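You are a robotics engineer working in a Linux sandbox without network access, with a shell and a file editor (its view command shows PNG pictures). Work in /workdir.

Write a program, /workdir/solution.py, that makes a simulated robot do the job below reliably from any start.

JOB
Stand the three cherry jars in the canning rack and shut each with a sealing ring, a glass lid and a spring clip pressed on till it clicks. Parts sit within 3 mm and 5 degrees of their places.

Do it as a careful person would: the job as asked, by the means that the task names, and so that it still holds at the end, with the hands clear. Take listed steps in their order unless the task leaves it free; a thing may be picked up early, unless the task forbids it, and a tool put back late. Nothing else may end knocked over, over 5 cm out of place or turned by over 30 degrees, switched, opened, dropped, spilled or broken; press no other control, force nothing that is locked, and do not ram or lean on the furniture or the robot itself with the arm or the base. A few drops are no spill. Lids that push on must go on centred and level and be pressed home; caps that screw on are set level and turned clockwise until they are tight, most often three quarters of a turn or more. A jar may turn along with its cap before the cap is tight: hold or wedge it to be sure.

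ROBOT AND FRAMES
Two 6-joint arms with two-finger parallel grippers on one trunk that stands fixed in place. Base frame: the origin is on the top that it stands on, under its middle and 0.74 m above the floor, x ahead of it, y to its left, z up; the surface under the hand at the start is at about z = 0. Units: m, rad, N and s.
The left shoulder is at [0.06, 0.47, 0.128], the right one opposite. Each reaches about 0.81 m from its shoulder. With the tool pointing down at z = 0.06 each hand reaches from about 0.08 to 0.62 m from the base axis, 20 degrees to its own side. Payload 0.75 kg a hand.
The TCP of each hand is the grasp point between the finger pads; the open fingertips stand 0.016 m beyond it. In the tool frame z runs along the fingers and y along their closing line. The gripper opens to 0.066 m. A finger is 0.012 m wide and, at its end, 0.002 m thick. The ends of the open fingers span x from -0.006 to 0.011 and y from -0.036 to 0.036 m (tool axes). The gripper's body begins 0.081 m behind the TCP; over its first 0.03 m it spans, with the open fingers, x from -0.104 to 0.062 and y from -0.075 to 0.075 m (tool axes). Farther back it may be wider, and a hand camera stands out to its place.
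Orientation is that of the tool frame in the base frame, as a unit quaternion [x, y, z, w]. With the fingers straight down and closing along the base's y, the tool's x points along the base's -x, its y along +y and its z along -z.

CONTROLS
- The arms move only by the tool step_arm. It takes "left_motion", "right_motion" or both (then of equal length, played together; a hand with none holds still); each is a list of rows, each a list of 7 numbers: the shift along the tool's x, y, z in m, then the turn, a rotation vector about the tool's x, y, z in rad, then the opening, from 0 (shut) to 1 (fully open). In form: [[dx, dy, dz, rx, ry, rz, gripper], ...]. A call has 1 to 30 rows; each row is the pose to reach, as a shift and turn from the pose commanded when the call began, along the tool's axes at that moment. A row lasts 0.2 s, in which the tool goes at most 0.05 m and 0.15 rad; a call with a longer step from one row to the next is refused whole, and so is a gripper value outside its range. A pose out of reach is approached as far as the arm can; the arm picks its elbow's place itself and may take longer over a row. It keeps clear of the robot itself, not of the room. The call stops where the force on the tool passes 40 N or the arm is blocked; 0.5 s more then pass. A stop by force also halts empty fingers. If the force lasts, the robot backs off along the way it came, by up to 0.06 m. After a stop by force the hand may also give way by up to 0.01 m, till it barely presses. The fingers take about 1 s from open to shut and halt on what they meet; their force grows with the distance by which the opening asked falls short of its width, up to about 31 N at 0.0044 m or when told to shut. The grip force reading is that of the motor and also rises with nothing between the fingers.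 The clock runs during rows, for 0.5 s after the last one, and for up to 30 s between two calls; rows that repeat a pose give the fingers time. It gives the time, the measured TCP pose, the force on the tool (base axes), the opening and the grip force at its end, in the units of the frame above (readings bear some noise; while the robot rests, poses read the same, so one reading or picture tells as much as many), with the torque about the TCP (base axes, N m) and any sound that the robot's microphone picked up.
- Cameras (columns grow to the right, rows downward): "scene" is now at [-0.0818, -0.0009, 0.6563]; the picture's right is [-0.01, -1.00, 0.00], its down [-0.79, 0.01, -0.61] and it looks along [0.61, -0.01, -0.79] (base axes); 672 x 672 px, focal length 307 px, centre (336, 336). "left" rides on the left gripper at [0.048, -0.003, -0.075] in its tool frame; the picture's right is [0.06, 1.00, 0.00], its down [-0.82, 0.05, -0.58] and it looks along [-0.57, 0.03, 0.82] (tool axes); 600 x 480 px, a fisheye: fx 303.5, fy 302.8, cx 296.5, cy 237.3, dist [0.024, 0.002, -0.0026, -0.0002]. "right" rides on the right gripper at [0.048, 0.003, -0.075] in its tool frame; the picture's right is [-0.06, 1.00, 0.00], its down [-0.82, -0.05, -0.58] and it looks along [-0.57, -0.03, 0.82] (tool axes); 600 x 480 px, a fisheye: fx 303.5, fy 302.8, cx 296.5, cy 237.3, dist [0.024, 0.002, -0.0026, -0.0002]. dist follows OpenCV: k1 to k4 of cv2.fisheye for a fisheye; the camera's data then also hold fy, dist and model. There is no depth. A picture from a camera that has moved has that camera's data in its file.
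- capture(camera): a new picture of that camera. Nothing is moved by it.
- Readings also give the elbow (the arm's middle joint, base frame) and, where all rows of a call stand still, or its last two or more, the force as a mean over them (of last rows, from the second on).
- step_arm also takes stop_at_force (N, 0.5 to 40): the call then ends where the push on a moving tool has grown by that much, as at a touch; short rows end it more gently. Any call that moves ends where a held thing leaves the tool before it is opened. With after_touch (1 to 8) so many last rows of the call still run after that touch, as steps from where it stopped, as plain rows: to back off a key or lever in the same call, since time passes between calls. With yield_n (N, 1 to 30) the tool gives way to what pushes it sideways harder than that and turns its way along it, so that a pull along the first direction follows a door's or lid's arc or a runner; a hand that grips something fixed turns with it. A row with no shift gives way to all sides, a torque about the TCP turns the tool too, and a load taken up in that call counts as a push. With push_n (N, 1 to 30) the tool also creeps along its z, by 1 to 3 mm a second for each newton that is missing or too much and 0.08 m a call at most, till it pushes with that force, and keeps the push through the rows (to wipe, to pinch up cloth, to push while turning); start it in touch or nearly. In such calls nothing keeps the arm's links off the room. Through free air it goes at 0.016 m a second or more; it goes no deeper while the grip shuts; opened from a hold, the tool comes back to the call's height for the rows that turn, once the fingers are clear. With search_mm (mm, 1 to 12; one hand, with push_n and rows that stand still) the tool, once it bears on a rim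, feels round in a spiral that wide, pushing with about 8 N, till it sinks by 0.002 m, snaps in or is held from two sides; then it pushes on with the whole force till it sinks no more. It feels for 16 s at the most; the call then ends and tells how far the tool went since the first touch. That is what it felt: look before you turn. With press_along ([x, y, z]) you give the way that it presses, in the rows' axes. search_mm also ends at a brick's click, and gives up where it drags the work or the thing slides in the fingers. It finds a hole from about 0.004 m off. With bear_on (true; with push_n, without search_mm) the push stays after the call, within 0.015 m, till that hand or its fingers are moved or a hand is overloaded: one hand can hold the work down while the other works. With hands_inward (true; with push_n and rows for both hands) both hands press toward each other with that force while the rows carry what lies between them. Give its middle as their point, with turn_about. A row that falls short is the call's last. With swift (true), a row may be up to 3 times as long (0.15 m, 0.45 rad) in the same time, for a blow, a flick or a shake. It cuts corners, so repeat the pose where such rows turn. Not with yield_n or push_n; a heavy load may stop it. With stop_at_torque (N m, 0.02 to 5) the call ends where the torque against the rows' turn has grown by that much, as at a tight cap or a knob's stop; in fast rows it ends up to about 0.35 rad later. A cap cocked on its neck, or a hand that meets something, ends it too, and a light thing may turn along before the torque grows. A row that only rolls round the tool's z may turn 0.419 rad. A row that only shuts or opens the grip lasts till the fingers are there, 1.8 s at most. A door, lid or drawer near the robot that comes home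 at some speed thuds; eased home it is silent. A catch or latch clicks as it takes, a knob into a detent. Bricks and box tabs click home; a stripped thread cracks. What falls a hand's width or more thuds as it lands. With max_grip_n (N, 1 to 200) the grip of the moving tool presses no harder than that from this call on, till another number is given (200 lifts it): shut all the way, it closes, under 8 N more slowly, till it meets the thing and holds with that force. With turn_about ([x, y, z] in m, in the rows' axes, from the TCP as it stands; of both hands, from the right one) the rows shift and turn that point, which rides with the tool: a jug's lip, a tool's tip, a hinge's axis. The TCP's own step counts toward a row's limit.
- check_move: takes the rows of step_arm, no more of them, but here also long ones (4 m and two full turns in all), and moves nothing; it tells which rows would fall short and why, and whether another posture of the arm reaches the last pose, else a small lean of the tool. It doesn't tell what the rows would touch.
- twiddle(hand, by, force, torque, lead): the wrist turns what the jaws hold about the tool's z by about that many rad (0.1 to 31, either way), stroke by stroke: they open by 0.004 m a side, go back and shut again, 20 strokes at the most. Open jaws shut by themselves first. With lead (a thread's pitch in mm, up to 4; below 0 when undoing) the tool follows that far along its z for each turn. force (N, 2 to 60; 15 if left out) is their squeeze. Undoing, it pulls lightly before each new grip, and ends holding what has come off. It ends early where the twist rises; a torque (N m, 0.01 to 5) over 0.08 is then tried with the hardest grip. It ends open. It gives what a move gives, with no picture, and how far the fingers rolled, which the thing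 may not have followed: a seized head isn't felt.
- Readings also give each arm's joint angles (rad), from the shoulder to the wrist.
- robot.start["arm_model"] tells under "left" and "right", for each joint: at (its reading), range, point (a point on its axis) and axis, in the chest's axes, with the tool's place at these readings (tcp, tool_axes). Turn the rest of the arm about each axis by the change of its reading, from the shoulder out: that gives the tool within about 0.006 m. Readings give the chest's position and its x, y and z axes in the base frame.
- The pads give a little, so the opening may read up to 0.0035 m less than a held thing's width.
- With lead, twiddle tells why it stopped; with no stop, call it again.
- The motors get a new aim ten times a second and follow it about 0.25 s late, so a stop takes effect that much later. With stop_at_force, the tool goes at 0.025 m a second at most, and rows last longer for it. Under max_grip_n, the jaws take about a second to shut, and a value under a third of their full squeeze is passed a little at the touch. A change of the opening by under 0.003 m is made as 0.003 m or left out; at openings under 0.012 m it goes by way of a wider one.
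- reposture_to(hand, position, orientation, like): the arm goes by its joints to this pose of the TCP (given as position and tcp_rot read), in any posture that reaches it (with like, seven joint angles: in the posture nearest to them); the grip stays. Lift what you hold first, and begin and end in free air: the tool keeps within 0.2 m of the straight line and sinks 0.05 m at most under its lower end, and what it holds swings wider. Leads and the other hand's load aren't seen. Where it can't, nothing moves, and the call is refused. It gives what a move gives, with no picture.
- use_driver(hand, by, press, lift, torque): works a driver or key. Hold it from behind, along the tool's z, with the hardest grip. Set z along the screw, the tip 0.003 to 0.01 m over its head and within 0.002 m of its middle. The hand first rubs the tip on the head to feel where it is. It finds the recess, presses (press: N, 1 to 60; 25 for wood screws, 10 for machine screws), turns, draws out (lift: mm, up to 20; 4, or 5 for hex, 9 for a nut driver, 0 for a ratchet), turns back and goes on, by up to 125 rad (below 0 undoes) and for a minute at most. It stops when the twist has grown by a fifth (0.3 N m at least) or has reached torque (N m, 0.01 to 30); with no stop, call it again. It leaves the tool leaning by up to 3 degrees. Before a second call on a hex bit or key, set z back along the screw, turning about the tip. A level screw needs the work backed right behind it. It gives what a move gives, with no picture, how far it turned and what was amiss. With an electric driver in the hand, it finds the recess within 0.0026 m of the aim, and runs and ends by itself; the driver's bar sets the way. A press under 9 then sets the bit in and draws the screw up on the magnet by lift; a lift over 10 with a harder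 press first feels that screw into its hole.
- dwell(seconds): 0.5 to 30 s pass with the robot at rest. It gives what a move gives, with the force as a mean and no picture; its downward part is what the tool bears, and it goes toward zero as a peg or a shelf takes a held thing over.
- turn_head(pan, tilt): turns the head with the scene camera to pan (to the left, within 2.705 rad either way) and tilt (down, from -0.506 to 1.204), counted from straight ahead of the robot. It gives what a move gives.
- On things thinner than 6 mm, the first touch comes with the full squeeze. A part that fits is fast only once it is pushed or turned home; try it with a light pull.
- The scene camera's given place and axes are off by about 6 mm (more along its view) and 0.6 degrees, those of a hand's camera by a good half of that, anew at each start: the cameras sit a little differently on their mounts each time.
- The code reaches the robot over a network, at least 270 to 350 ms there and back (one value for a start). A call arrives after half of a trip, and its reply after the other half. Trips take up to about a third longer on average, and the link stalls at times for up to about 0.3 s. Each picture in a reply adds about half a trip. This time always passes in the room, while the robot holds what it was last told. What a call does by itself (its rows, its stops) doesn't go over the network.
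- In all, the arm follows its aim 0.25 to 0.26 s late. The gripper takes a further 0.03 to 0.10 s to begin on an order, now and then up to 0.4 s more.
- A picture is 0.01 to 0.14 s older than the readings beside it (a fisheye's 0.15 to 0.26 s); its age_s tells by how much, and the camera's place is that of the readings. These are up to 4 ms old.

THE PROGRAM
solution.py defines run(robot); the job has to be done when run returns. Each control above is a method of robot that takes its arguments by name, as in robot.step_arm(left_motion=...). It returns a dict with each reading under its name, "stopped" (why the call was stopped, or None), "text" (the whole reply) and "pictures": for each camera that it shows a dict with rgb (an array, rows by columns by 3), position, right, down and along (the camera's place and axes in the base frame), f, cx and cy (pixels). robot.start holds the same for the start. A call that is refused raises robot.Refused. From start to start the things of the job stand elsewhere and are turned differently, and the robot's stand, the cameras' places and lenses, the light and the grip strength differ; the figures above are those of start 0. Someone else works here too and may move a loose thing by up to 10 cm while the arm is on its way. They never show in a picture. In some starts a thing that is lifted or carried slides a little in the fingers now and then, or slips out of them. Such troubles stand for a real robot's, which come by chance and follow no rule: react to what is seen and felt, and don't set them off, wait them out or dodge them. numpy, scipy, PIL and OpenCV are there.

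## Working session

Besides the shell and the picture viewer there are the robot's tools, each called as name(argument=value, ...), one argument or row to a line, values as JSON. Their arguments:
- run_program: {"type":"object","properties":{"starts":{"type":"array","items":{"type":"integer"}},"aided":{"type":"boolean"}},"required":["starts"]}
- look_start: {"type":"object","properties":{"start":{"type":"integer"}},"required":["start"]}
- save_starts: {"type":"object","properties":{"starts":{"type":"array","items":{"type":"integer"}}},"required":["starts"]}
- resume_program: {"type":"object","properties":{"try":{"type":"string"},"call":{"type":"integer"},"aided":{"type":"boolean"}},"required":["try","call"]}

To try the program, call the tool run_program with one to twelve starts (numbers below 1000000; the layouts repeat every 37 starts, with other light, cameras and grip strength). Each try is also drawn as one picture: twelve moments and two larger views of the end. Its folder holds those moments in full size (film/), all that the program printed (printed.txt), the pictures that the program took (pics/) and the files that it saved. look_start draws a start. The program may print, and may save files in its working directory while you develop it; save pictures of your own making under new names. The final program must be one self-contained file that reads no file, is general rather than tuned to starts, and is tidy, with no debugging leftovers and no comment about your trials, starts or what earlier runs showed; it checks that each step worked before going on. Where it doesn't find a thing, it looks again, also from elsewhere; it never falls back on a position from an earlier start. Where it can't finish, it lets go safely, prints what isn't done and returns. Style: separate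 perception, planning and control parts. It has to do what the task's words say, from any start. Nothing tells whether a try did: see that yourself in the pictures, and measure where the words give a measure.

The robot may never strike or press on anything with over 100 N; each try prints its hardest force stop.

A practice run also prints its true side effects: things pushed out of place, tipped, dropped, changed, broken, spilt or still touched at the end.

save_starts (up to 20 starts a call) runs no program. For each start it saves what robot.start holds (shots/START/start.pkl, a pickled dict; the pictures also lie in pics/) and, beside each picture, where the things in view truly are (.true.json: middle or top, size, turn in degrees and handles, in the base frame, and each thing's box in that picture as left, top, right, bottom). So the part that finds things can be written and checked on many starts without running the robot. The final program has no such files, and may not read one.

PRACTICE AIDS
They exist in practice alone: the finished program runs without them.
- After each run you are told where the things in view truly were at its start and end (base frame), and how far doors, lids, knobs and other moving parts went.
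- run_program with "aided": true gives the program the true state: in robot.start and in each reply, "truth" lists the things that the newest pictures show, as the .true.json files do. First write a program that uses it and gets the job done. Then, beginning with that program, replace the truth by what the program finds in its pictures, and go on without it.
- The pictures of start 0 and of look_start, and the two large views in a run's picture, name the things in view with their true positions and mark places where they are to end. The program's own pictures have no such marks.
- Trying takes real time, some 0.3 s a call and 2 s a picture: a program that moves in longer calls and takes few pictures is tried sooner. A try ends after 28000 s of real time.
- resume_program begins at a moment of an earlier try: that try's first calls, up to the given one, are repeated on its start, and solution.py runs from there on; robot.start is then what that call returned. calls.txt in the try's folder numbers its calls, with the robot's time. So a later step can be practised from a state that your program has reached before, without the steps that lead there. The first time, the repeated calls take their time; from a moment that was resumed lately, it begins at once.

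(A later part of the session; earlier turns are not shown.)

```bash
cd /workdir && cat dev/src/70_workcell* dev/src/80_scout*
```

```text
@dataclass
class Load:
    """A thing in a hand, and its pose in the tool frame."""
    thing: Thing
    grasp: Grasp
    hold: np.ndarray


class Workcell:
    """Both arms among the things that are known: moves through free air, and looks."""

    def __init__(self, robot):
        self.robot = robot
        self.arms = {side: Arm(robot, side) for side in SIDES}
        self.models = {side: arm.model for side, arm in self.arms.items()}
        self.fixtures = robot_fixtures([arm.nominal.shoulder for arm in self.arms.values()])
        self.world = World()
        self.unexplored = [Box(pose(), (1.0, 1.0, 0.1)), Box(pose(X), (0.52, 1.0, 0.2))]
        self.parked = set()

    def other(self, arm):
        return next(other for other in self.arms.values() if other is not arm)

    def obstacles(self, without=None):
        return self.world.shapes(without) + self.fixtures + self.unexplored

    def planner(self, arm, without=None):
        other, load = self.other(arm), arm.load
        shapes = self.obstacles(without) + arm_shapes(other.model, other.q)
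        if load is None:
            return Planner(arm.model, shapes, arm.opening)
        upright = load.hold[:3, 2] if load.thing.kind == "jar" else None
        return Planner(arm.model, shapes, arm.width, apply(load.hold, HULLS[load.thing.kind]), upright)

    def go(self, arm, q, without=None):
        """Move to joint angles along a free path."""
        if q is None or not np.isfinite(q).all():
            raise Trouble(f"the {arm.side} arm can't get to where it is needed")
        self.parked.discard(arm)
        arm.travel(self.planner(arm, without).route(arm.q, q), 0.04 if arm.load is None else 0.028)

    def park(self, arm):
        if arm not in self.parked:
            shoulder = arm.nominal.shoulder
            outward = 0.5 * np.sign(shoulder[1])
            self.go(arm, arm.model.joints(
                pose(shoulder * (1, 1, 0) + 0.22 * heading(outward) + 0.28 * Z, tool_axes(outward))))
            self.parked.add(arm)

    def free_arm(self, side):
        """The arm of that side, with the other one out of its way."""
        self.park(self.other(self.arms[side]))
        return self.arms[side]

    def nearest_side(self, point):
        """The arm for a look at a point: the one that is out already, unless it is far from it."""
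        return min(SIDES, key=lambda side: norm(point - self.arms[side].nominal.shoulder)
                   + 0.15 * (self.arms[side] in self.parked))

    def look(self, arm, target):
        """A picture from where the hand is; near the rack it also tells where the rack stands."""
        view = arm.look()
        if norm((target - self.world.rack[:3, 3])[:2]) < RACK_RADIUS + 0.03:
            view.rack = locate_rack(view, self.world.rack)
            if view.rack is not None:
                self.world.furniture["rack"] = view.rack
        return view

    def look_at(self, arm, target, distance, seen=(), **wishes):
        """Go and take a picture of target, from another side than the views in seen."""
        planner, eyes = self.planner(arm), [view.eye for view in seen]
        postures = (plan_view(planner, arm.q, target, distance + more, eyes, **wishes) for more in (0.0, 0.05, 0.12))
        self.go(arm, next((q for q in postures if q is not None), None))
        return self.look(arm, target)

    def overview(self):
        """A picture of the whole table from the head, with both arms out of the way."""
        for arm in self.arms.values():
            self.park(arm)
        self.robot.turn_head(pan=0.0, tilt=0.95)
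        picture = self.robot.capture(camera="scene")["pictures"]["scene"]
        return View(picture, given_camera(picture))


# =====================================================================================
# The job
# =====================================================================================

class Scout:
    """Learns the arms' errors and finds the things, and finds them again when they have moved."""

    TABLE = ((0.0, -0.68), (0.7, 0.68))
    SPOTS = ((0.2, 0.52), (0.44, 0.52), (0.46, 0.28), (0.44, 0.06), (0.16, 0.06), (0.18, 0.28))
    CALIBRATION_VIEWS = 7
    LIKELY = {"jar": 0.15, "ring": 0.22, "lid": 0.22, "clip": 0.24}
    CERTAIN = {"jar": 0.25, "ring": 0.3, "lid": 0.3, "clip": 0.34}
    # How far off its seat a part may be measured: sideways, in height and in tilt.
    LIMITS = {"jar": (0.003, 0.003, rad(4)), "ring": (0.0015, 0.0013, rad(2.2)),
              "lid": (0.002, 0.002, rad(3.5)), "clip": (0.0022, 0.005, rad(8))}

    def __init__(self, cell):
        self.cell, self.world = cell, cell.world

    def explore(self):
        for _ in range(3):
            self.take_overview()
            if self.calibrate():
                break
        else:
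            raise Trouble("the hand cameras don't make out the rack")
        views, plans = self.survey(self.table_spots(0.0))
        self.measure_furniture(views)
        self.world.loose = [thing for kind in SEATS for thing in self.candidates(kind, views, plans, 3, [])[:3]]
        self.cell.unexplored = []

    def take_overview(self):
        """Find the furniture and the jars roughly."""
        view = self.cell.overview()
        for name in ("rack", "ring board", "clip board", "pot", "leaflet"):
            found = find(name, [view], [Plan(*self.TABLE, 0.004)], 1)
            if found and found[0].score > 0.25:
                self.world.furniture[name] = found[0].frame
        if "rack" not in self.world.furniture:
            raise Trouble("the rack is not to be seen")
        self.world.loose = [jar for jar in find("jar", [view], [Plan(*self.TABLE, 0.002)], 3)[:3]
                            if jar.score > self.LIKELY["jar"]]
        self.cell.unexplored = [Box(pose(), (1.0, 1.0, 0.03 if len(self.world.loose) == 3 else JAR_HEIGHT))]

    def calibrate(self):
        """Look at the rack's holes from many postures; tells whether one model fits all the views."""
        calibration = Calibration(self.cell.models, self.world.rack)
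        for side in SIDES:
            arm, used = self.cell.free_arm(side), 0
            lens = View(self.cell.robot.start["pictures"][side], pose())
            postures = rack_viewpoints(self.cell.planner(arm), calibration.rack[:3, 3], 60)
            for _ in range(2 * self.CALIBRATION_VIEWS):
                gains = [calibration.gain(side, q, lens) - travel(arm.q, q) for q in postures]
                self.cell.go(arm, postures.pop(np.argmax(gains)))
                view = arm.look()
                match = match_holes(view, calibration.rack, *((0.04, 0.125, 0.09) if used < 2 else (0.02, 0.05, 0.03)))
                if match is not None:
                    used += 1
                    if calibration.add(side, arm.q, view, *match[:2]) > 1.0:
                        return False
                    self.world.furniture["rack"] = calibration.rack
                if used == self.CALIBRATION_VIEWS:
                    break
            else:
                return False
        return True

    def table_spots(self, stagger):
        """Points that cover the table, each with the arm that is to look at it."""
        return [(side, np.array([x + stagger, sign * (y + stagger), 0.0]))
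                for side, sign in (("right", -1), ("left", 1)) for x, y in self.SPOTS]

    def survey(self, spots):
        views = [self.cell.look_at(self.cell.free_arm(side), spot, 0.3, slant=0.0) for side, spot in spots]
        return views, [Plan.around(spot, 0.17, 0.0015) for _, spot in spots]

    def measure_furniture(self, views):
        """Make the places of the furniture exact, with a look of their own for the tall things."""
        furniture = self.world.furniture
        for name in sorted(furniture.keys() - {"rack"}):
            centre = furniture[name][:3, 3]
            good = best_views(views, centre, 4)
            if name in ("pot", "leaflet"):
                front = centre - (POT_RADIUS * X if name == "pot" else 0.0)
                good = [self.cell.look_at(self.cell.free_arm(self.cell.nearest_side(front)), front, 0.33, along=X)]
            found = place(place(Thing(name, furniture[name]), good, 0.012, 8), good, 0.002) if good else None
            if found and found.score > 0.2:
                furniture[name] = found.frame

    def candidates(self, kind, views, plans, count, known):
        """Likely things of a kind in the views, other than those known; best first."""
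        taken = [thing.position for thing in known if thing.kind == kind or kind == "lid"]
        if kind == "lid":
            taken += list(apply(self.world.rack, CUPS))
        else:
            taken += [self.world.part(kind, cup).position for cup, stack in enumerate(self.world.stacks) if kind in stack]
        return [thing for thing in find(kind, views, plans, count + len(taken))
                if thing.score > self.LIKELY[kind] and all(norm((thing.position - other)[:2]) > 0.025 for other in taken)]

    def inspect(self, thing, side):
        """Measure a loose thing from close by; returns the views, or None if it is not there."""
        arm, views = self.cell.free_arm(side), []
        for _ in range(3):
            views.append(self.cell.look_at(arm, middle(thing), 0.17, views))
            if len(views) > 1:
                found = self.measure(thing, views)
                if found.score > self.CERTAIN[thing.kind]:
                    thing.frame, thing.score = found.frame, found.score
                    return views
        return None

    def measure(self, thing, views):
        """The thing as the views show it, at or near the place where it is taken to be."""
        align_views(views, self.world.rack)
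        cup = self.world.cup_under(thing)
        if thing.kind == "lid" and cup is not None:
            # The ring shows more plainly than the glass over it, so the lid is known by veiling the ring.
            bare = bare_stretches(self.world.part("ring", cup), views)
            return Thing("lid", self.world.seat("lid", cup), 1 - bare.mean())
        options = [place(thing, views, 0.002, 9)]
        if options[0].score < 1.3 * self.CERTAIN[thing.kind] and thing.position[2] < 0.05:
            others = [other for other in self.world.loose if other is not thing]
            plans = [Plan.around(thing.position, 0.04, 0.001)] * len(views)
            options += self.candidates(thing.kind, views, plans, 1, others)[:1]
        best = max(options, key=by_score)
        return max(place(best, views, 0.001, 7), best, key=by_score)

    def confirm(self, arm, thing, views):
        """Take a last look at a thing that the hand is poised over."""
        view = self.cell.look(arm, thing.position)
        if thing.kind == "lid" and self.world.cup_under(thing) is not None:
            return
        align_views(views + [view], self.world.rack)
        seen = place(thing, views + [view], 0.001)
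        score, share = likeness(look_of(seen), seen.frame, view)
        if share > 0.3 and score < 0.4 * thing.score:
            raise Trouble("it has moved")
        thing.frame = seen.frame

    def sits(self, arm, thing, cup):
        """Look whether a part that was just let go sits as it should."""
        views = [self.cell.look(arm, thing.position)]
        if thing.kind == "jar":
            thing.frame = self.world.seat("jar", cup)
        for _ in range(2):
            views.append(self.cell.look_at(arm, middle(thing), 0.17, views, slant=0.6))
            seen = self.measure(thing, views)
            if seen.score > self.LIKELY[thing.kind]:
                thing.frame = seen.frame
                off = inv(self.world.seat(thing.kind, cup)) @ seen.frame
                errors = norm(off[:2, 3]), abs(off[2, 3]), angle_between(off[:3, 2], Z)
                askew = thing.kind == "lid" and bare_stretches(self.world.part("ring", cup), views).max() > 0.6
                if np.less(errors, self.LIMITS[thing.kind]).all() and not askew:
                    return True
        return False

    def search(self, kind, near=None):
        """Find a thing that is missing: round where it was, then all over the table."""
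        rounds = [self.table_spots(0.04), self.table_spots(-0.04)]
        if near is not None:
            side, foot = self.cell.nearest_side(near), near * (1, 1, 0)
            rounds.insert(0, [(side, foot + 0.05 * step) for step in spokes(3)])
            self.cell.unexplored = [Drum(pose(foot), 0.13, 0.0, JAR_HEIGHT if kind == "jar" else BLOCK_TOP)]
        try:
            for spots in rounds:
                for thing in self.candidates(kind, *self.survey(spots), 2, self.world.loose)[:3]:
                    self.world.loose.append(thing)
                    if self.inspect(thing, self.cell.nearest_side(thing.position)):
                        return thing
                    self.world.loose.remove(thing)
        finally:
            self.cell.unexplored = []
        raise Trouble(f"no {kind} is to be found")

    def find_rack(self, arm):
        """Look at the rack from above, wherever within a hand's width it has gone."""
        views = []
        for _ in range(2):
            views.append(self.cell.look_at(arm, self.world.rack[:3, 3], 0.3, views))
            if views[-1].rack is not None:
                return
            for guess in find("rack", views[-1:], [Plan.around(self.world.rack[:3, 3], 0.14, 0.002)], 1)[:1]:
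                swing = wrap(bearing(guess.frame[:, 0]) - bearing(self.world.rack[:, 0]), 2 * np.pi / 3)
                rack = locate_rack(views[-1], flat_pose(*guess.position, bearing(self.world.rack[:, 0]) + swing))
                if rack is not None:
                    self.world.furniture["rack"] = rack
                    return
        raise Trouble("the rack is not to be found")
```

```bash
cd /workdir && cat dev/src/90_job*
```

```text
class Job:
    """Puts the parts in their places one by one, and checks each."""

    MOST_MOVES = 8
    # The height above a thing's grasp at which the open hand is centred.
    POISE = {"jar": 0.035, "ring": 0.011, "lid": 0.014, "clip": 0.016}
    # The heights above its seat at which a part is centred on the way down; at the last it is let go.
    STOPS = {"jar": (0.028, 0.0), "ring": (0.009, 0.0045), "lid": (0.014, 0.0005), "clip": (0.032, 0.012, 0.0025)}
    PRESSES = (14, 20, 25, 29, 32, 35)

    def __init__(self, robot):
        self.cell = Workcell(robot)
        self.world = self.cell.world
        self.scout = Scout(self.cell)
        self.clicked = set()

    def do(self):
        for arm in self.cell.arms.values():
            arm.take_over()
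        self.scout.explore()
        for step, kind in enumerate(SEATS):
            shoulder = self.cell.arms["left" if kind in ("jar", "clip") else "right"].nominal.shoulder
            for cup in np.argsort(-norm(apply(self.world.rack, CUPS) - shoulder, axis=1)):
                if len(self.world.stacks[cup]) == step:
                    self.fit_part(kind, cup)

    def fit_part(self, kind, cup):
        """Bring a part to its seat, trying again after whatever goes wrong."""
        thing = None
        for _ in range(self.MOST_MOVES):
            try:
                self.let_go()
                thing = thing if thing in self.world.loose else self.choose(kind)
                move, views = self.prepare(thing, cup)
                arm = self.cell.free_arm(move.side)
                self.pick(arm, thing, move, views)
                if not move.final:
                    self.set_down(arm, move.goal)
                elif self.seat(arm, cup, move) and (kind != "clip" or self.press(cup)):
                    return
            except Trouble as trouble:
                print(f"{kind} for cup {cup + 1}: {trouble}")

    def choose(self, kind):
        """The loose thing of a kind that is easiest to pick up."""
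        def price(thing):
            picks = Handling(self.cell.models, self.cell.obstacles(thing), kind).picks(thing)
            return min((cost for cost, _ in picks.values()), default=9.0) - thing.score

        return min((thing for thing in self.world.loose if thing.kind == kind), key=price, default=None) \
            or self.scout.search(kind)

    def plan(self, thing, cup):
        seatings = plan_seatings(self.cell.models, self.world, self.cell.fixtures, thing.kind, cup, thing)
        return Handling(self.cell.models, self.cell.obstacles(thing), thing.kind).plan(thing, seatings)

    def prepare(self, thing, cup):
        """Measure a thing and plan its next move."""
        views = self.scout.inspect(thing, self.plan(thing, cup).side or self.cell.nearest_side(thing.position))
        if views is None:
            self.world.loose.remove(thing)
            self.scout.search(thing.kind, thing.position)
            raise Trouble("it was not where it had been seen")
        move = self.plan(thing, cup)
        if move.side is None:
            raise Trouble("there is no way to get it to its seat")
        return move, views

    def pick(self, arm, thing, move, views):
        grasp, up, headroom = move.grasp, thing.up, HEADROOM[thing.kind]
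        spin = inv(thing.frame) @ move.source
        thing.failed += ((move.source @ grasp.tool)[:3, :3],)
        arm.grip(grasp.opening)
        self.cell.go(arm, arm.model.joints(shifted(move.source @ grasp.tool, headroom * up)))
        self.scout.confirm(arm, thing, views)
        thing.frame = thing.frame @ spin
        goal = thing.frame @ grasp.tool
        arm.settle(shifted(goal, self.POISE[thing.kind] * up), TIP)
        if arm.lower(goal, TIP, up=up) > 0.003:
            raise Trouble("the fingers don't get down round it")
        hold = inv(arm.tool) @ thing.frame
        arm.grip(0.0, grasp.force)
        if abs(arm.width - grasp.width) > 0.003:
            arm.grip(grasp.opening)
            raise Trouble("the fingers did not close on it as they should")
        self.world.loose.remove(thing)
        arm.take(Load(thing, grasp, centred(hold, grasp)))
        arm.shift(headroom * unit(up + Z))
        self.check_hold(arm)
        thing.failed = ()

    def check_hold(self, arm, view=None):
        """Make sure that the thing is still held, and see how it sits in the fingers now."""
        load = arm.load
        if not arm.holding:
            raise Trouble("it has slipped out of the fingers")
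        if view is not None:
            seen = place_held(Thing(load.thing.kind, arm.tool @ load.hold), view, arm.tool)
            if seen.score > self.scout.LIKELY[seen.kind]:
                load.hold = inv(arm.tool) @ seen.frame

    def carry(self, arm, goal, height):
        """Bring the held thing above a goal, keeping to the pose that it is to have there."""
        self.cell.go(arm, arm.model.joints(shifted(goal, height * Z) @ inv(arm.load.hold)))

    def set_down(self, arm, goal):
        """Lay the held thing on the table."""
        kind = arm.load.thing.kind
        self.carry(arm, goal, HEADROOM[kind])
        self.check_hold(arm, self.cell.look(arm, goal[:3, 3]))
        tool, point = goal @ inv(arm.load.hold), arm.load.hold[:3, 3]
        arm.settle(shifted(tool, 0.012 * Z), point, 0.003)
        arm.lower(tool, point, 0.002)
        self.release(arm)

    def release(self, arm):
        """Open the fingers and lift them clear; the thing counts as loose where it was let go."""
        load = arm.load
        load.thing.frame = arm.tool @ load.hold
        self.world.loose.append(load.thing)
        arm.take(None)
        arm.grip(load.grasp.opening)
        arm.shift(HEADROOM[load.thing.kind] * Z)

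    def seat(self, arm, cup, move):
        """Put the held part on its seat; tells whether it is seen to sit there."""
        thing, kind = arm.load.thing, arm.load.thing.kind
        spin = flat_pose(0, 0, 0, bearing((inv(self.world.seat(kind, cup)) @ move.goal)[:, 0]))
        for _ in range(3):
            self.carry(arm, self.world.seat(kind, cup) @ spin, HEADROOM[kind])
            if self.aim(arm, cup) and self.insert(arm, self.world.seat(kind, cup) @ spin):
                self.release(arm)
                if not self.scout.sits(arm, thing, cup):
                    return False
                self.world.loose.remove(thing)
                self.world.stacks[cup][kind] = inv(self.world.rack) @ thing.frame
                return True
        raise Trouble("it does not go down on to its seat")

    def aim(self, arm, cup):
        """Above a seat, see where rack and held part are; tells whether the seat is still below."""
        kind, helper = arm.load.thing.kind, self.cell.other(arm)
        seat = self.world.seat(kind, cup)[:3, 3]
        views = []
        if kind == "clip":
            held = arm.tool @ arm.load.hold
            views.append(self.cell.look_at(helper, held[:3, 3] - 0.015 * Z, 0.19, slant=0.85, along=held[:3, 0]))
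        views.append(self.cell.look(arm, seat))
        if kind == "ring":
            jar = place_under_ring(self.world.part("jar", cup), views[0])
            if jar.score > self.scout.CERTAIN["jar"]:
                self.world.stacks[cup]["jar"] = inv(self.world.rack) @ jar.frame
                views[0].rack = self.world.rack
        if all(view.rack is None for view in views):
            self.scout.find_rack(helper)
        align_views(views, self.world.rack)
        self.check_hold(arm, views[0])
        self.cell.park(helper)
        return norm(self.world.seat(kind, cup)[:3, 3] - seat) < 0.006

    def insert(self, arm, goal):
        """Lower the held part on to a goal; if it does not get there, lift it again and say so."""
        kind, hold = arm.load.thing.kind, arm.load.hold
        tool, point = goal @ inv(hold), hold[:3, 3]
        arm.settle(shifted(tool, self.STOPS[kind][0] * Z), point)
        for height in self.STOPS[kind][1:]:
            left = arm.lower(shifted(tool, height * Z), point, 0.0025 if kind in ("jar", "lid") else 0.001)
            self.check_hold(arm)
            if left > 0.004:
                arm.shift((HEADROOM[kind] - height - left) * Z)
                return False
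        if kind == "ring":
            arm.trim(tool, point, 0.0004)
        arm.rest() if kind in ("jar", "lid") else None
        return True

    def press(self, cup):
        """Press the clip down with shut fingers, harder and harder till it clicks."""
        clip = self.world.part("clip", cup)
        side, tool = plan_press(self.cell.models, self.cell.obstacles(), clip)
        arm = self.cell.free_arm(side)
        arm.grip(0.0, 10)
        self.cell.go(arm, arm.model.joints(shifted(tool, 0.03 * Z)))
        before = self.world.rack
        self.cell.look(arm, clip.position)
        tool = self.world.rack @ inv(before) @ tool
        arm.settle(shifted(tool, 0.008 * Z), TIP)
        arm.heard.clear()
        arm.lower(shifted(tool, -0.002 * Z), TIP)
        try:
            for force in self.PRESSES:
                if "snap" not in arm.heard:
                    arm.press(force)
        except Trouble as trouble:
            print(f"clip on cup {cup + 1}: {trouble}")
        arm.shift(0.03 * Z)
        if "snap" in arm.heard:
            self.clicked.add(cup)
            return True
        del self.world.stacks[cup]["clip"]
        self.world.loose.append(clip)
        return False

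    def let_go(self):
        """Set down what is still held, and lift the hands clear."""
        for arm in self.cell.arms.values():
            if arm.load is not None and arm.holding:
                self.set_aside(arm)
            elif arm.load is not None:
                thing = arm.load.thing
                thing.frame = pose(apply(arm.tool, TIP) * (1, 1, 0)) @ LOOKS[thing.kind].rest
                self.world.loose.append(thing)
                arm.take(None)
            if self.cell.planner(arm).clearance(arm.q)[0] < 0.01:
                arm.shift(0.04 * Z)

    def set_aside(self, arm):
        load = arm.load
        handling = Handling(self.cell.models, self.cell.obstacles(), load.thing.kind)
        stages = np.concatenate([stage @ about_z(SYMMETRY[load.thing.kind]) for stage in handling.stages()])
        for _, goal in handling.landings([(arm.side, load.grasp)], stages).values():
            self.set_down(arm, goal)

    def undone(self):
        missing = [f"no {kind} on cup {cup + 1}" for cup, stack in enumerate(self.world.stacks)
                   for kind in SEATS if kind not in stack]
        return missing + [f"the clip on cup {cup + 1} has not clicked" for cup, stack in enumerate(self.world.stacks)
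                          if "clip" in stack and cup not in self.clicked]


def run(robot):
    job = Job(robot)
    for step in (job.do, job.let_go, job.cell.overview):
        try:
            step()
        except (Trouble, robot.Refused) as trouble:
            print(f"Gave up: {trouble}")
    undone = job.undone()
    print("Not done: " + "; ".join(undone) if undone else "All three jars are in the rack and shut.")
```

```bash
cd /workdir; cat dev/h2.py; cat dev/lib2.py; cat dev/mk2.sh dev/ed.py dev/build.py dev/tr.sh dev/x15.py
```

```text
# ---- dev harness 2
import pickle, time, traceback, sys, functools
np.set_printoptions(precision=1,suppress=True,linewidth=200)
deg=np.degrees
KIND={'open cherry jar':'jar','sealing ring':'ring','glass lid':'lid','spring clip':'clip'}
CENTRE={'clip':-.0065*Z,'lid':.0095*Z,'jar':.0425*Z,'ring':.0045*X+.0015*Z}
class Spy:
    def __init__(s,robot):
        s._r=robot; s.start=robot.start; s.Refused=robot.Refused; s.log=[]; s.truth=robot.start.get('truth') or []; s.n=0; s.clock=0; s.rack=None; s.last={}
    def __getattr__(s,k):
        if k.startswith('__'): raise AttributeError(k)
        def call(**kw):
            d=getattr(s._r,k)(**kw); s.n+=1; s.clock=d.get('clock',s.clock)
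            if k=='capture':
                s.truth=d.get('truth') or []
                for t in s.truth:
                    if t['name']=='canning rack': s.rack=t
            else:
                s.log.append((s.n,k,kw,{a:b for a,b in d.items() if a not in('truth','pictures','text')}))
                if d.get('heard') or d.get('stopped'): T('!!',k,d.get('heard'),d.get('stopped'))
            return d
        return call
TR=open('trace.txt','w');VIEWS=[];EVENTS=[];JOB=None
def T(*a): print('%4d %4.0fs'%(SPY.n,SPY.clock),*a,file=TR,flush=True)
def mm(v): return (np.asarray(v)*1e3).round(1)
def gauge():
    if SPY.rack is None or 'rack' not in JOB.world.furniture: return 0*X
    return (JOB.world.rack[:3,3]-SPY.rack['centre'])*[1,1,0]
def versus(thing,truth=None):
    c=apply(thing.frame,CENTRE[thing.kind]);C=[t for t in (truth or SPY.truth) if KIND.get(t['name'])==thing.kind]
    s='at %s tilt %.0f'%(mm(c).round(),deg(np.arccos(min(1,thing.up[2]))))
    if not C: return s
    t=min(C,key=lambda t:norm(c-t['centre']));return s+' err %s T(tilt %d z %s)'%(mm(c-t['centre']-gauge()),t['tilt'],mm(t['foot_top_z']))
def wrap_method(cls,name,after=None,before=None):
    f=getattr(cls,name)
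    @functools.wraps(f)
    def g(*a,**k):
        if before: before(*a,**k)
        r=f(*a,**k)
        if after: after(r,*a,**k)
        return r
    setattr(cls,name,g)
def stack(): return [f.name for f in traceback.extract_stack() if f.name not in('g','<lambda>','stack','keep_view','look','look_at','<listcomp>')][-3:]
def keep_view(v,side,arm=None):
    v.n=SPY.n;loads={a.side:(a.load.thing.kind,a.tool@a.load.hold,a.tool) for a in JOB.cell.arms.values() if a.load}
    VIEWS.append(dict(n=SPY.n,side=side,tag=stack(),truth=SPY.truth,view={k:x for k,x in vars(v).items() if k not in('rgb','clear','fields')},
        q=arm and arm.q,width=arm and arm.width,loads=loads,rack=JOB.world.furniture.get('rack'),loose=[(t.kind,t.frame) for t in JOB.world.loose],stacks=[dict(s) for s in JOB.world.stacks]))
wrap_method(Arm,'look',lambda v,arm:keep_view(v,arm.side,arm))
wrap_method(Workcell,'overview',lambda v,c:keep_view(v,'scene'))
def after_look(v,cell,arm,target):
    VIEWS[-1].update(target=target,seen_rack=v.rack)
    if norm((target-cell.world.rack[:3,3])[:2])<RACK_RADIUS+.03:
        T('   rack',arm.side[0],stack()[-1],'none' if v.rack is None else '%s yaw %.1f'%(mm(v.rack[:3,3]),deg(bearing(v.rack[:,0]))))
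wrap_method(Workcell,'look',after_look)
wrap_method(Calibration,'add',lambda r,c,side,*a:T('cal',side,'%.2f'%r) if r>.5 or len(c.sightings)%7==0 else 0)
def after_explore(r,s):
    allt={}
    for v in VIEWS:
        for t in v['truth']: allt[t['name'],tuple(t['centre'])]=t
    T('gauge',mm(gauge()),{k:mm(f[:2,3]).round() for k,f in s.world.furniture.items()})
    for th in s.world.loose: T('  found',th.kind,'%.2f'%th.score,versus(th,list(allt.values())))
wrap_method(Scout,'explore',after_explore)
wrap_method(Scout,'inspect',lambda r,s,th,side:T('inspect',th.kind,side[0],r and len(r),'%.2f'%th.score,versus(th)))
wrap_method(Scout,'search',before=lambda s,kind,near=None:T('SEARCH',kind,near is not None and mm(near)))
wrap_method(Scout,'find_rack',before=lambda s,arm:T('FIND RACK'))
def lean(F,g): return deg(angle_between((F@g.tool)[:3,2],-Z))
wrap_method(Job,'fit_part',before=lambda j,k,c:T('=====',k,'cup',c))
wrap_method(Job,'pick',lambda r,j,arm,th,m,v:T('picked w %.1f'%(arm.width*1e3),'hold',mm(arm.load.hold[:3,3]-inv(m.grasp.tool)[:3,3])),
    before=lambda j,arm,th,m,v:T('move',m.side,m.grasp.use,'final' if m.final else 'stage %s'%mm(m.goal[:2,3]),'cost %.2f lean %.0f/%.0f'%(m.cost,lean(m.source,m.grasp),lean(m.goal,m.grasp))))
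wrap_method(Arm,'trim',lambda r,a,*x:T('   trim',mm(r)))
wrap_method(Arm,'lower',lambda r,a,goal,point,*x,**k:T('   lower',mm(a.miss(goal,point))))
_pu=place_under_ring
def place_under_ring(j,v):
    r=_pu(j,v);T('   jar under %.2f'%r.score,mm(r.position-j.position));return r
wrap_method(Arm,'grip',lambda r,a,w,*x:T('   shut w %.1f'%(a.width*1e3)) if w==0 else 0)
wrap_method(Arm,'press',lambda r,a,f:T('   press',f,'tip',mm(apply(a.tool,TIP)),a.reply[a.side+'_wrist_force']))
_ph=place_held
def place_held(th,view,tool):
    r=_ph(th,view,tool);d=inv(tool)@r.frame@inv(th.frame)@tool
    T('   held %.2f'%r.score,'shift',mm(apply(d,TIP)-TIP),'rot',deg(to_rotvec(d)).round(1),versus(r,[v for v in VIEWS if v['n']==view.n][0]['truth']));return r
def after_seat(r,j,arm,th,cup):
    off=inv(j.world.seat(th.kind,cup))@th.frame
    T('SEATED' if r else 'NOT SEATED',th.kind,'%.2f'%rating(look_of(th),th.frame,[LASTV[-1]]),'off',mm(off[:3,3]),versus(th))
LASTV=[];wrap_method(Arm,'look',lambda v,arm:LASTV.__setitem__(slice(None),[v]))
wrap_method(Scout,'sits',after_seat)
wrap_method(Job,'press',lambda r,j,cup:T('CLICK' if r else 'NO CLICK'))
wrap_method(Job,'__init__',lambda r,j,robot:globals().__setitem__('JOB',j))
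def on_trouble(self,*a): Exception.__init__(self,*a);T('TROUBLE',*a,stack()[:2])
Trouble.__init__=on_trouble
class _P(pickle.Pickler):
    def reducer_override(s,o):
        if isinstance(o,type) and globals().get(o.__name__) is o and o.__module__==__name__: return (eval,('__import__("sys")._cls["%s"]'%o.__name__,))
        if isinstance(o,Spy): return (dict,())
        return NotImplemented
sys._cls=globals()
def checkpoint(name):
    with open(f'ck_{name}.pkl','wb') as f: _P(f).dump((SPY.n,JOB))
wrap_method(Job,'fit_part',before=lambda j,k,c:checkpoint('%s%d_%d'%(k,c,SPY.n)))
_run=run
def run(robot):
    global SPY
    SPY=Spy(robot); t=time.time()
    try: (globals().get('experiment') or _run)(SPY)
    except Exception: traceback.print_exc(file=sys.stdout);traceback.print_exc(file=TR)
    finally:
        pickle.dump(dict(log=SPY.log,views=VIEWS),open('log.pkl','wb'))
        T('calls',SPY.n,'pics',len(VIEWS),'real',round(time.time()-t),'cpu',round(time.process_time()))
def resume(robot,run,n):
    import glob
    global JOB
    d='/workdir/runs/'+run;f=max((f for f in glob.glob(d+'/ck_*') if int(f.split('_')[-1][:-4])<=n),key=lambda f:int(f.split('_')[-1][:-4]))
    JOB=J=pickle.load(open(f,'rb'))[1];J.cell.robot=robot;robot.n=n
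    log=pickle.load(open(d+'/log.pkl','rb'))['log']
    for a in J.cell.arms.values():
        a.robot=robot;s=a.side
        for m,k,kw,rep in log:
            if m>n: break
            if k=='reposture_to' and kw['hand']==s: a.aim=pose(kw['position'],Rotation.from_quat(kw['orientation']).as_matrix())
            if k=='step_arm' and s+'_motion' in kw: r=kw[s+'_motion'][-1];a.aim=a.aim@small_pose(np.array(r[:6]));a.opening=r[6]*FULL_OPENING
        a._read(robot.start)
    J.cell.parked=set()
    return J
def truth_near(kind,p): return min((t for t in SPY.truth if KIND.get(t['name'])==kind),key=lambda t:norm(p-np.array(t['centre'])),default=None)
import sys,pickle,glob,json
sys.path.insert(0,'/workdir/dev')
exec(''.join(open(f).read() for f in sorted(glob.glob('/workdir/dev/src/*.py'))))
from mont import mont
np.set_printoptions(precision=1,suppress=True,linewidth=200)
deg=np.degrees;sys._cls=globals()
KIND={'open cherry jar':'jar','sealing ring':'ring','glass lid':'lid','spring clip':'clip'}
CENTRE={'clip':-.0065*Z,'lid':.0095*Z,'jar':.0425*Z,'ring':.0045*X+.0015*Z}
def mm(v): return (np.asarray(v)*1e3).round(1)
def folder(run): return sorted(glob.glob(f'/workdir/runs/{run}*'))[0] if not run.startswith('/') else run
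class Run:
    def __init__(s,run):
        s.dir=folder(run);d=pickle.load(open(s.dir+'/log.pkl','rb'));s.log={e[0]:e for e in d['log']};s.views={v['n']:v for v in d['views']};s.files=dict(zip(s.views,sorted([f for f in glob.glob(s.dir+'/pics/*.png') if '/000_' not in f],key=lambda f:int(f.split('/')[-1].split('_')[0]))[-len(s.views):]))
    def job(s,k=-1): return pickle.load(open(sorted(glob.glob(s.dir+'/ck_*'),key=lambda f:int(f.split('_')[-1][:-4]))[k],'rb'))[1]
    def view(s,n):
        v=s.views[n];w=View.__new__(View);vars(w).update(v['view']);w.rgb=cv2.imread(s.files[n])[...,::-1].astype(np.float32)
        w.fields={};w.clear=np.ones(w.rgb.shape[:2],np.float32);w.rack=v.get('seen_rack');w.n=n
        if w.tool is not None: hide_hand(w,v['width'])
        return w
def hide_hand(view,width):
    fingers = np.r_[finger_points(width), [(-0.06, y, -0.06) for y in (-0.08, 0.08)]]
    for side in (-1, 1): view.hide(apply(view.tool, fingers[fingers[:, 1] * side >= 0]))
    view.clear[view.clear.shape[0] * 5 // 6:] = 0.0
def bgr(v): return np.ascontiguousarray(np.clip(v.rgb,0,255).astype(np.uint8)[...,::-1])
def crop(v,p,half=100,s=2,draw=None,gain=1,label=None):
    c=v.project(np.array(p)); M=np.array([[s,0,-s*(c[0]-half)],[0,s,-s*(c[1]-half)]])
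    im=cv2.warpAffine(np.clip(bgr(v)*float(gain),0,255).astype(np.uint8),M,(int(2*half*s),int(2*half*s)),flags=cv2.INTER_CUBIC)
    for pts,col in (draw or []):
        px=v.project(pts).reshape(-1,2)@M[:,:2].T+M[:,2]
        for x in px:
            if np.all(np.abs(x)<5000): cv2.circle(im,tuple(np.rint(x*8).astype(int).tolist()),6,col,-1,cv2.LINE_AA,3)
    if label: cv2.putText(im,label,(2,12),0,.45,(0,255,255))
    return im
def marks(th,w,col=(255,0,255)): return (shown_marks(look_of(th),th.frame,w)[0],col)
def calls(R,a,b,side):
    arm=R.job().cell.arms[side];arm.heard=[];last=None
    for n in range(a,b+1):
        if n not in R.log: continue
        _,k,kw,rep=R.log[n];arm._read(rep);rows=kw.get(side+'_motion')
        print(n,k[:4],rows and len(rows),'tip',mm(apply(arm.tool,TIP)),'dq',mm(arm.q-last) if last is not None else arm.q.round(2).tolist(),'F',rep[side+'_wrist_force'],'w',mm(arm.width),rows and mm(rows[-1][:3]));last=arm.q
def truth_thing(R,n,kind,near,yaw=0.):
    v=R.views[n];C=[t for t in v['truth'] if KIND.get(t['name'])==kind];t=min(C,key=lambda t:norm(near-np.array(t['centre'])))
    rk=[t for w in R.views.values() for t in w['truth'] if t['name']=='canning rack' and w['n']<=n][-1]
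    g=((v.get('seen_rack') if v.get('seen_rack') is not None else v['rack'])[:3,3]-rk['centre'])*[1,1,0]
    Rm=turn(2,yaw);return Thing(kind,pose(np.array(t['centre'])+g-Rm@CENTRE[kind],Rm)),t
#!/bin/sh
cd /workdir && cat dev/src/*.py dev/h2.py $1 > solution.py && python3 -m py_compile solution.py
def sub(f,a,b,n=1):
    p='/workdir/dev/src/'+f.removesuffix('.py')+'.py';s=open(p).read();assert s.count(a)>=1,(f,a);open(p,'w').write(s.replace(a,b) if n==0 else s.replace(a,b,n))
def between(f,a,b,new):
    p='/workdir/dev/src/'+f.removesuffix('.py')+'.py';s=open(p).read();i=s.index(a);j=s.index(b,i) if b else len(s);open(p,'w').write(s[:i]+new+s[j:])
import sys,glob
src=''.join(open(f).read() for f in sorted(glob.glob('/workdir/dev/src/*.py')))
open('/workdir/dev/sol.py','w').write(src)
if len(sys.argv)>1:
    src+='\n\n'+open('/workdir/dev/harness.py').read()+'\n'+open(sys.argv[1]).read()
open('/workdir/solution.py','w').write(src)
#!/bin/sh
# condensed trace
grep -v -E "^ *[0-9]+ +[0-9]+s +(rack [lr] after_look \[|trim|lower|shut|cal |jar under)" $1/trace.txt | cut -c1-150
def experiment(robot):
    J=resume(robot,'032_start44',455);a=J.cell.arms['left']
    for k in range(8):
        v=a.look();t=truth_near('clip',a.tool[:3,3]);print(k,mm(apply(a.tool,TIP)),mm(a.width),a.reply['left_grasp_force'],t and (t['centre'],t['tilt'],t['foot_top_z']))
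        try: a.shift(.006*Z)
        except Trouble as e: print(e)
```

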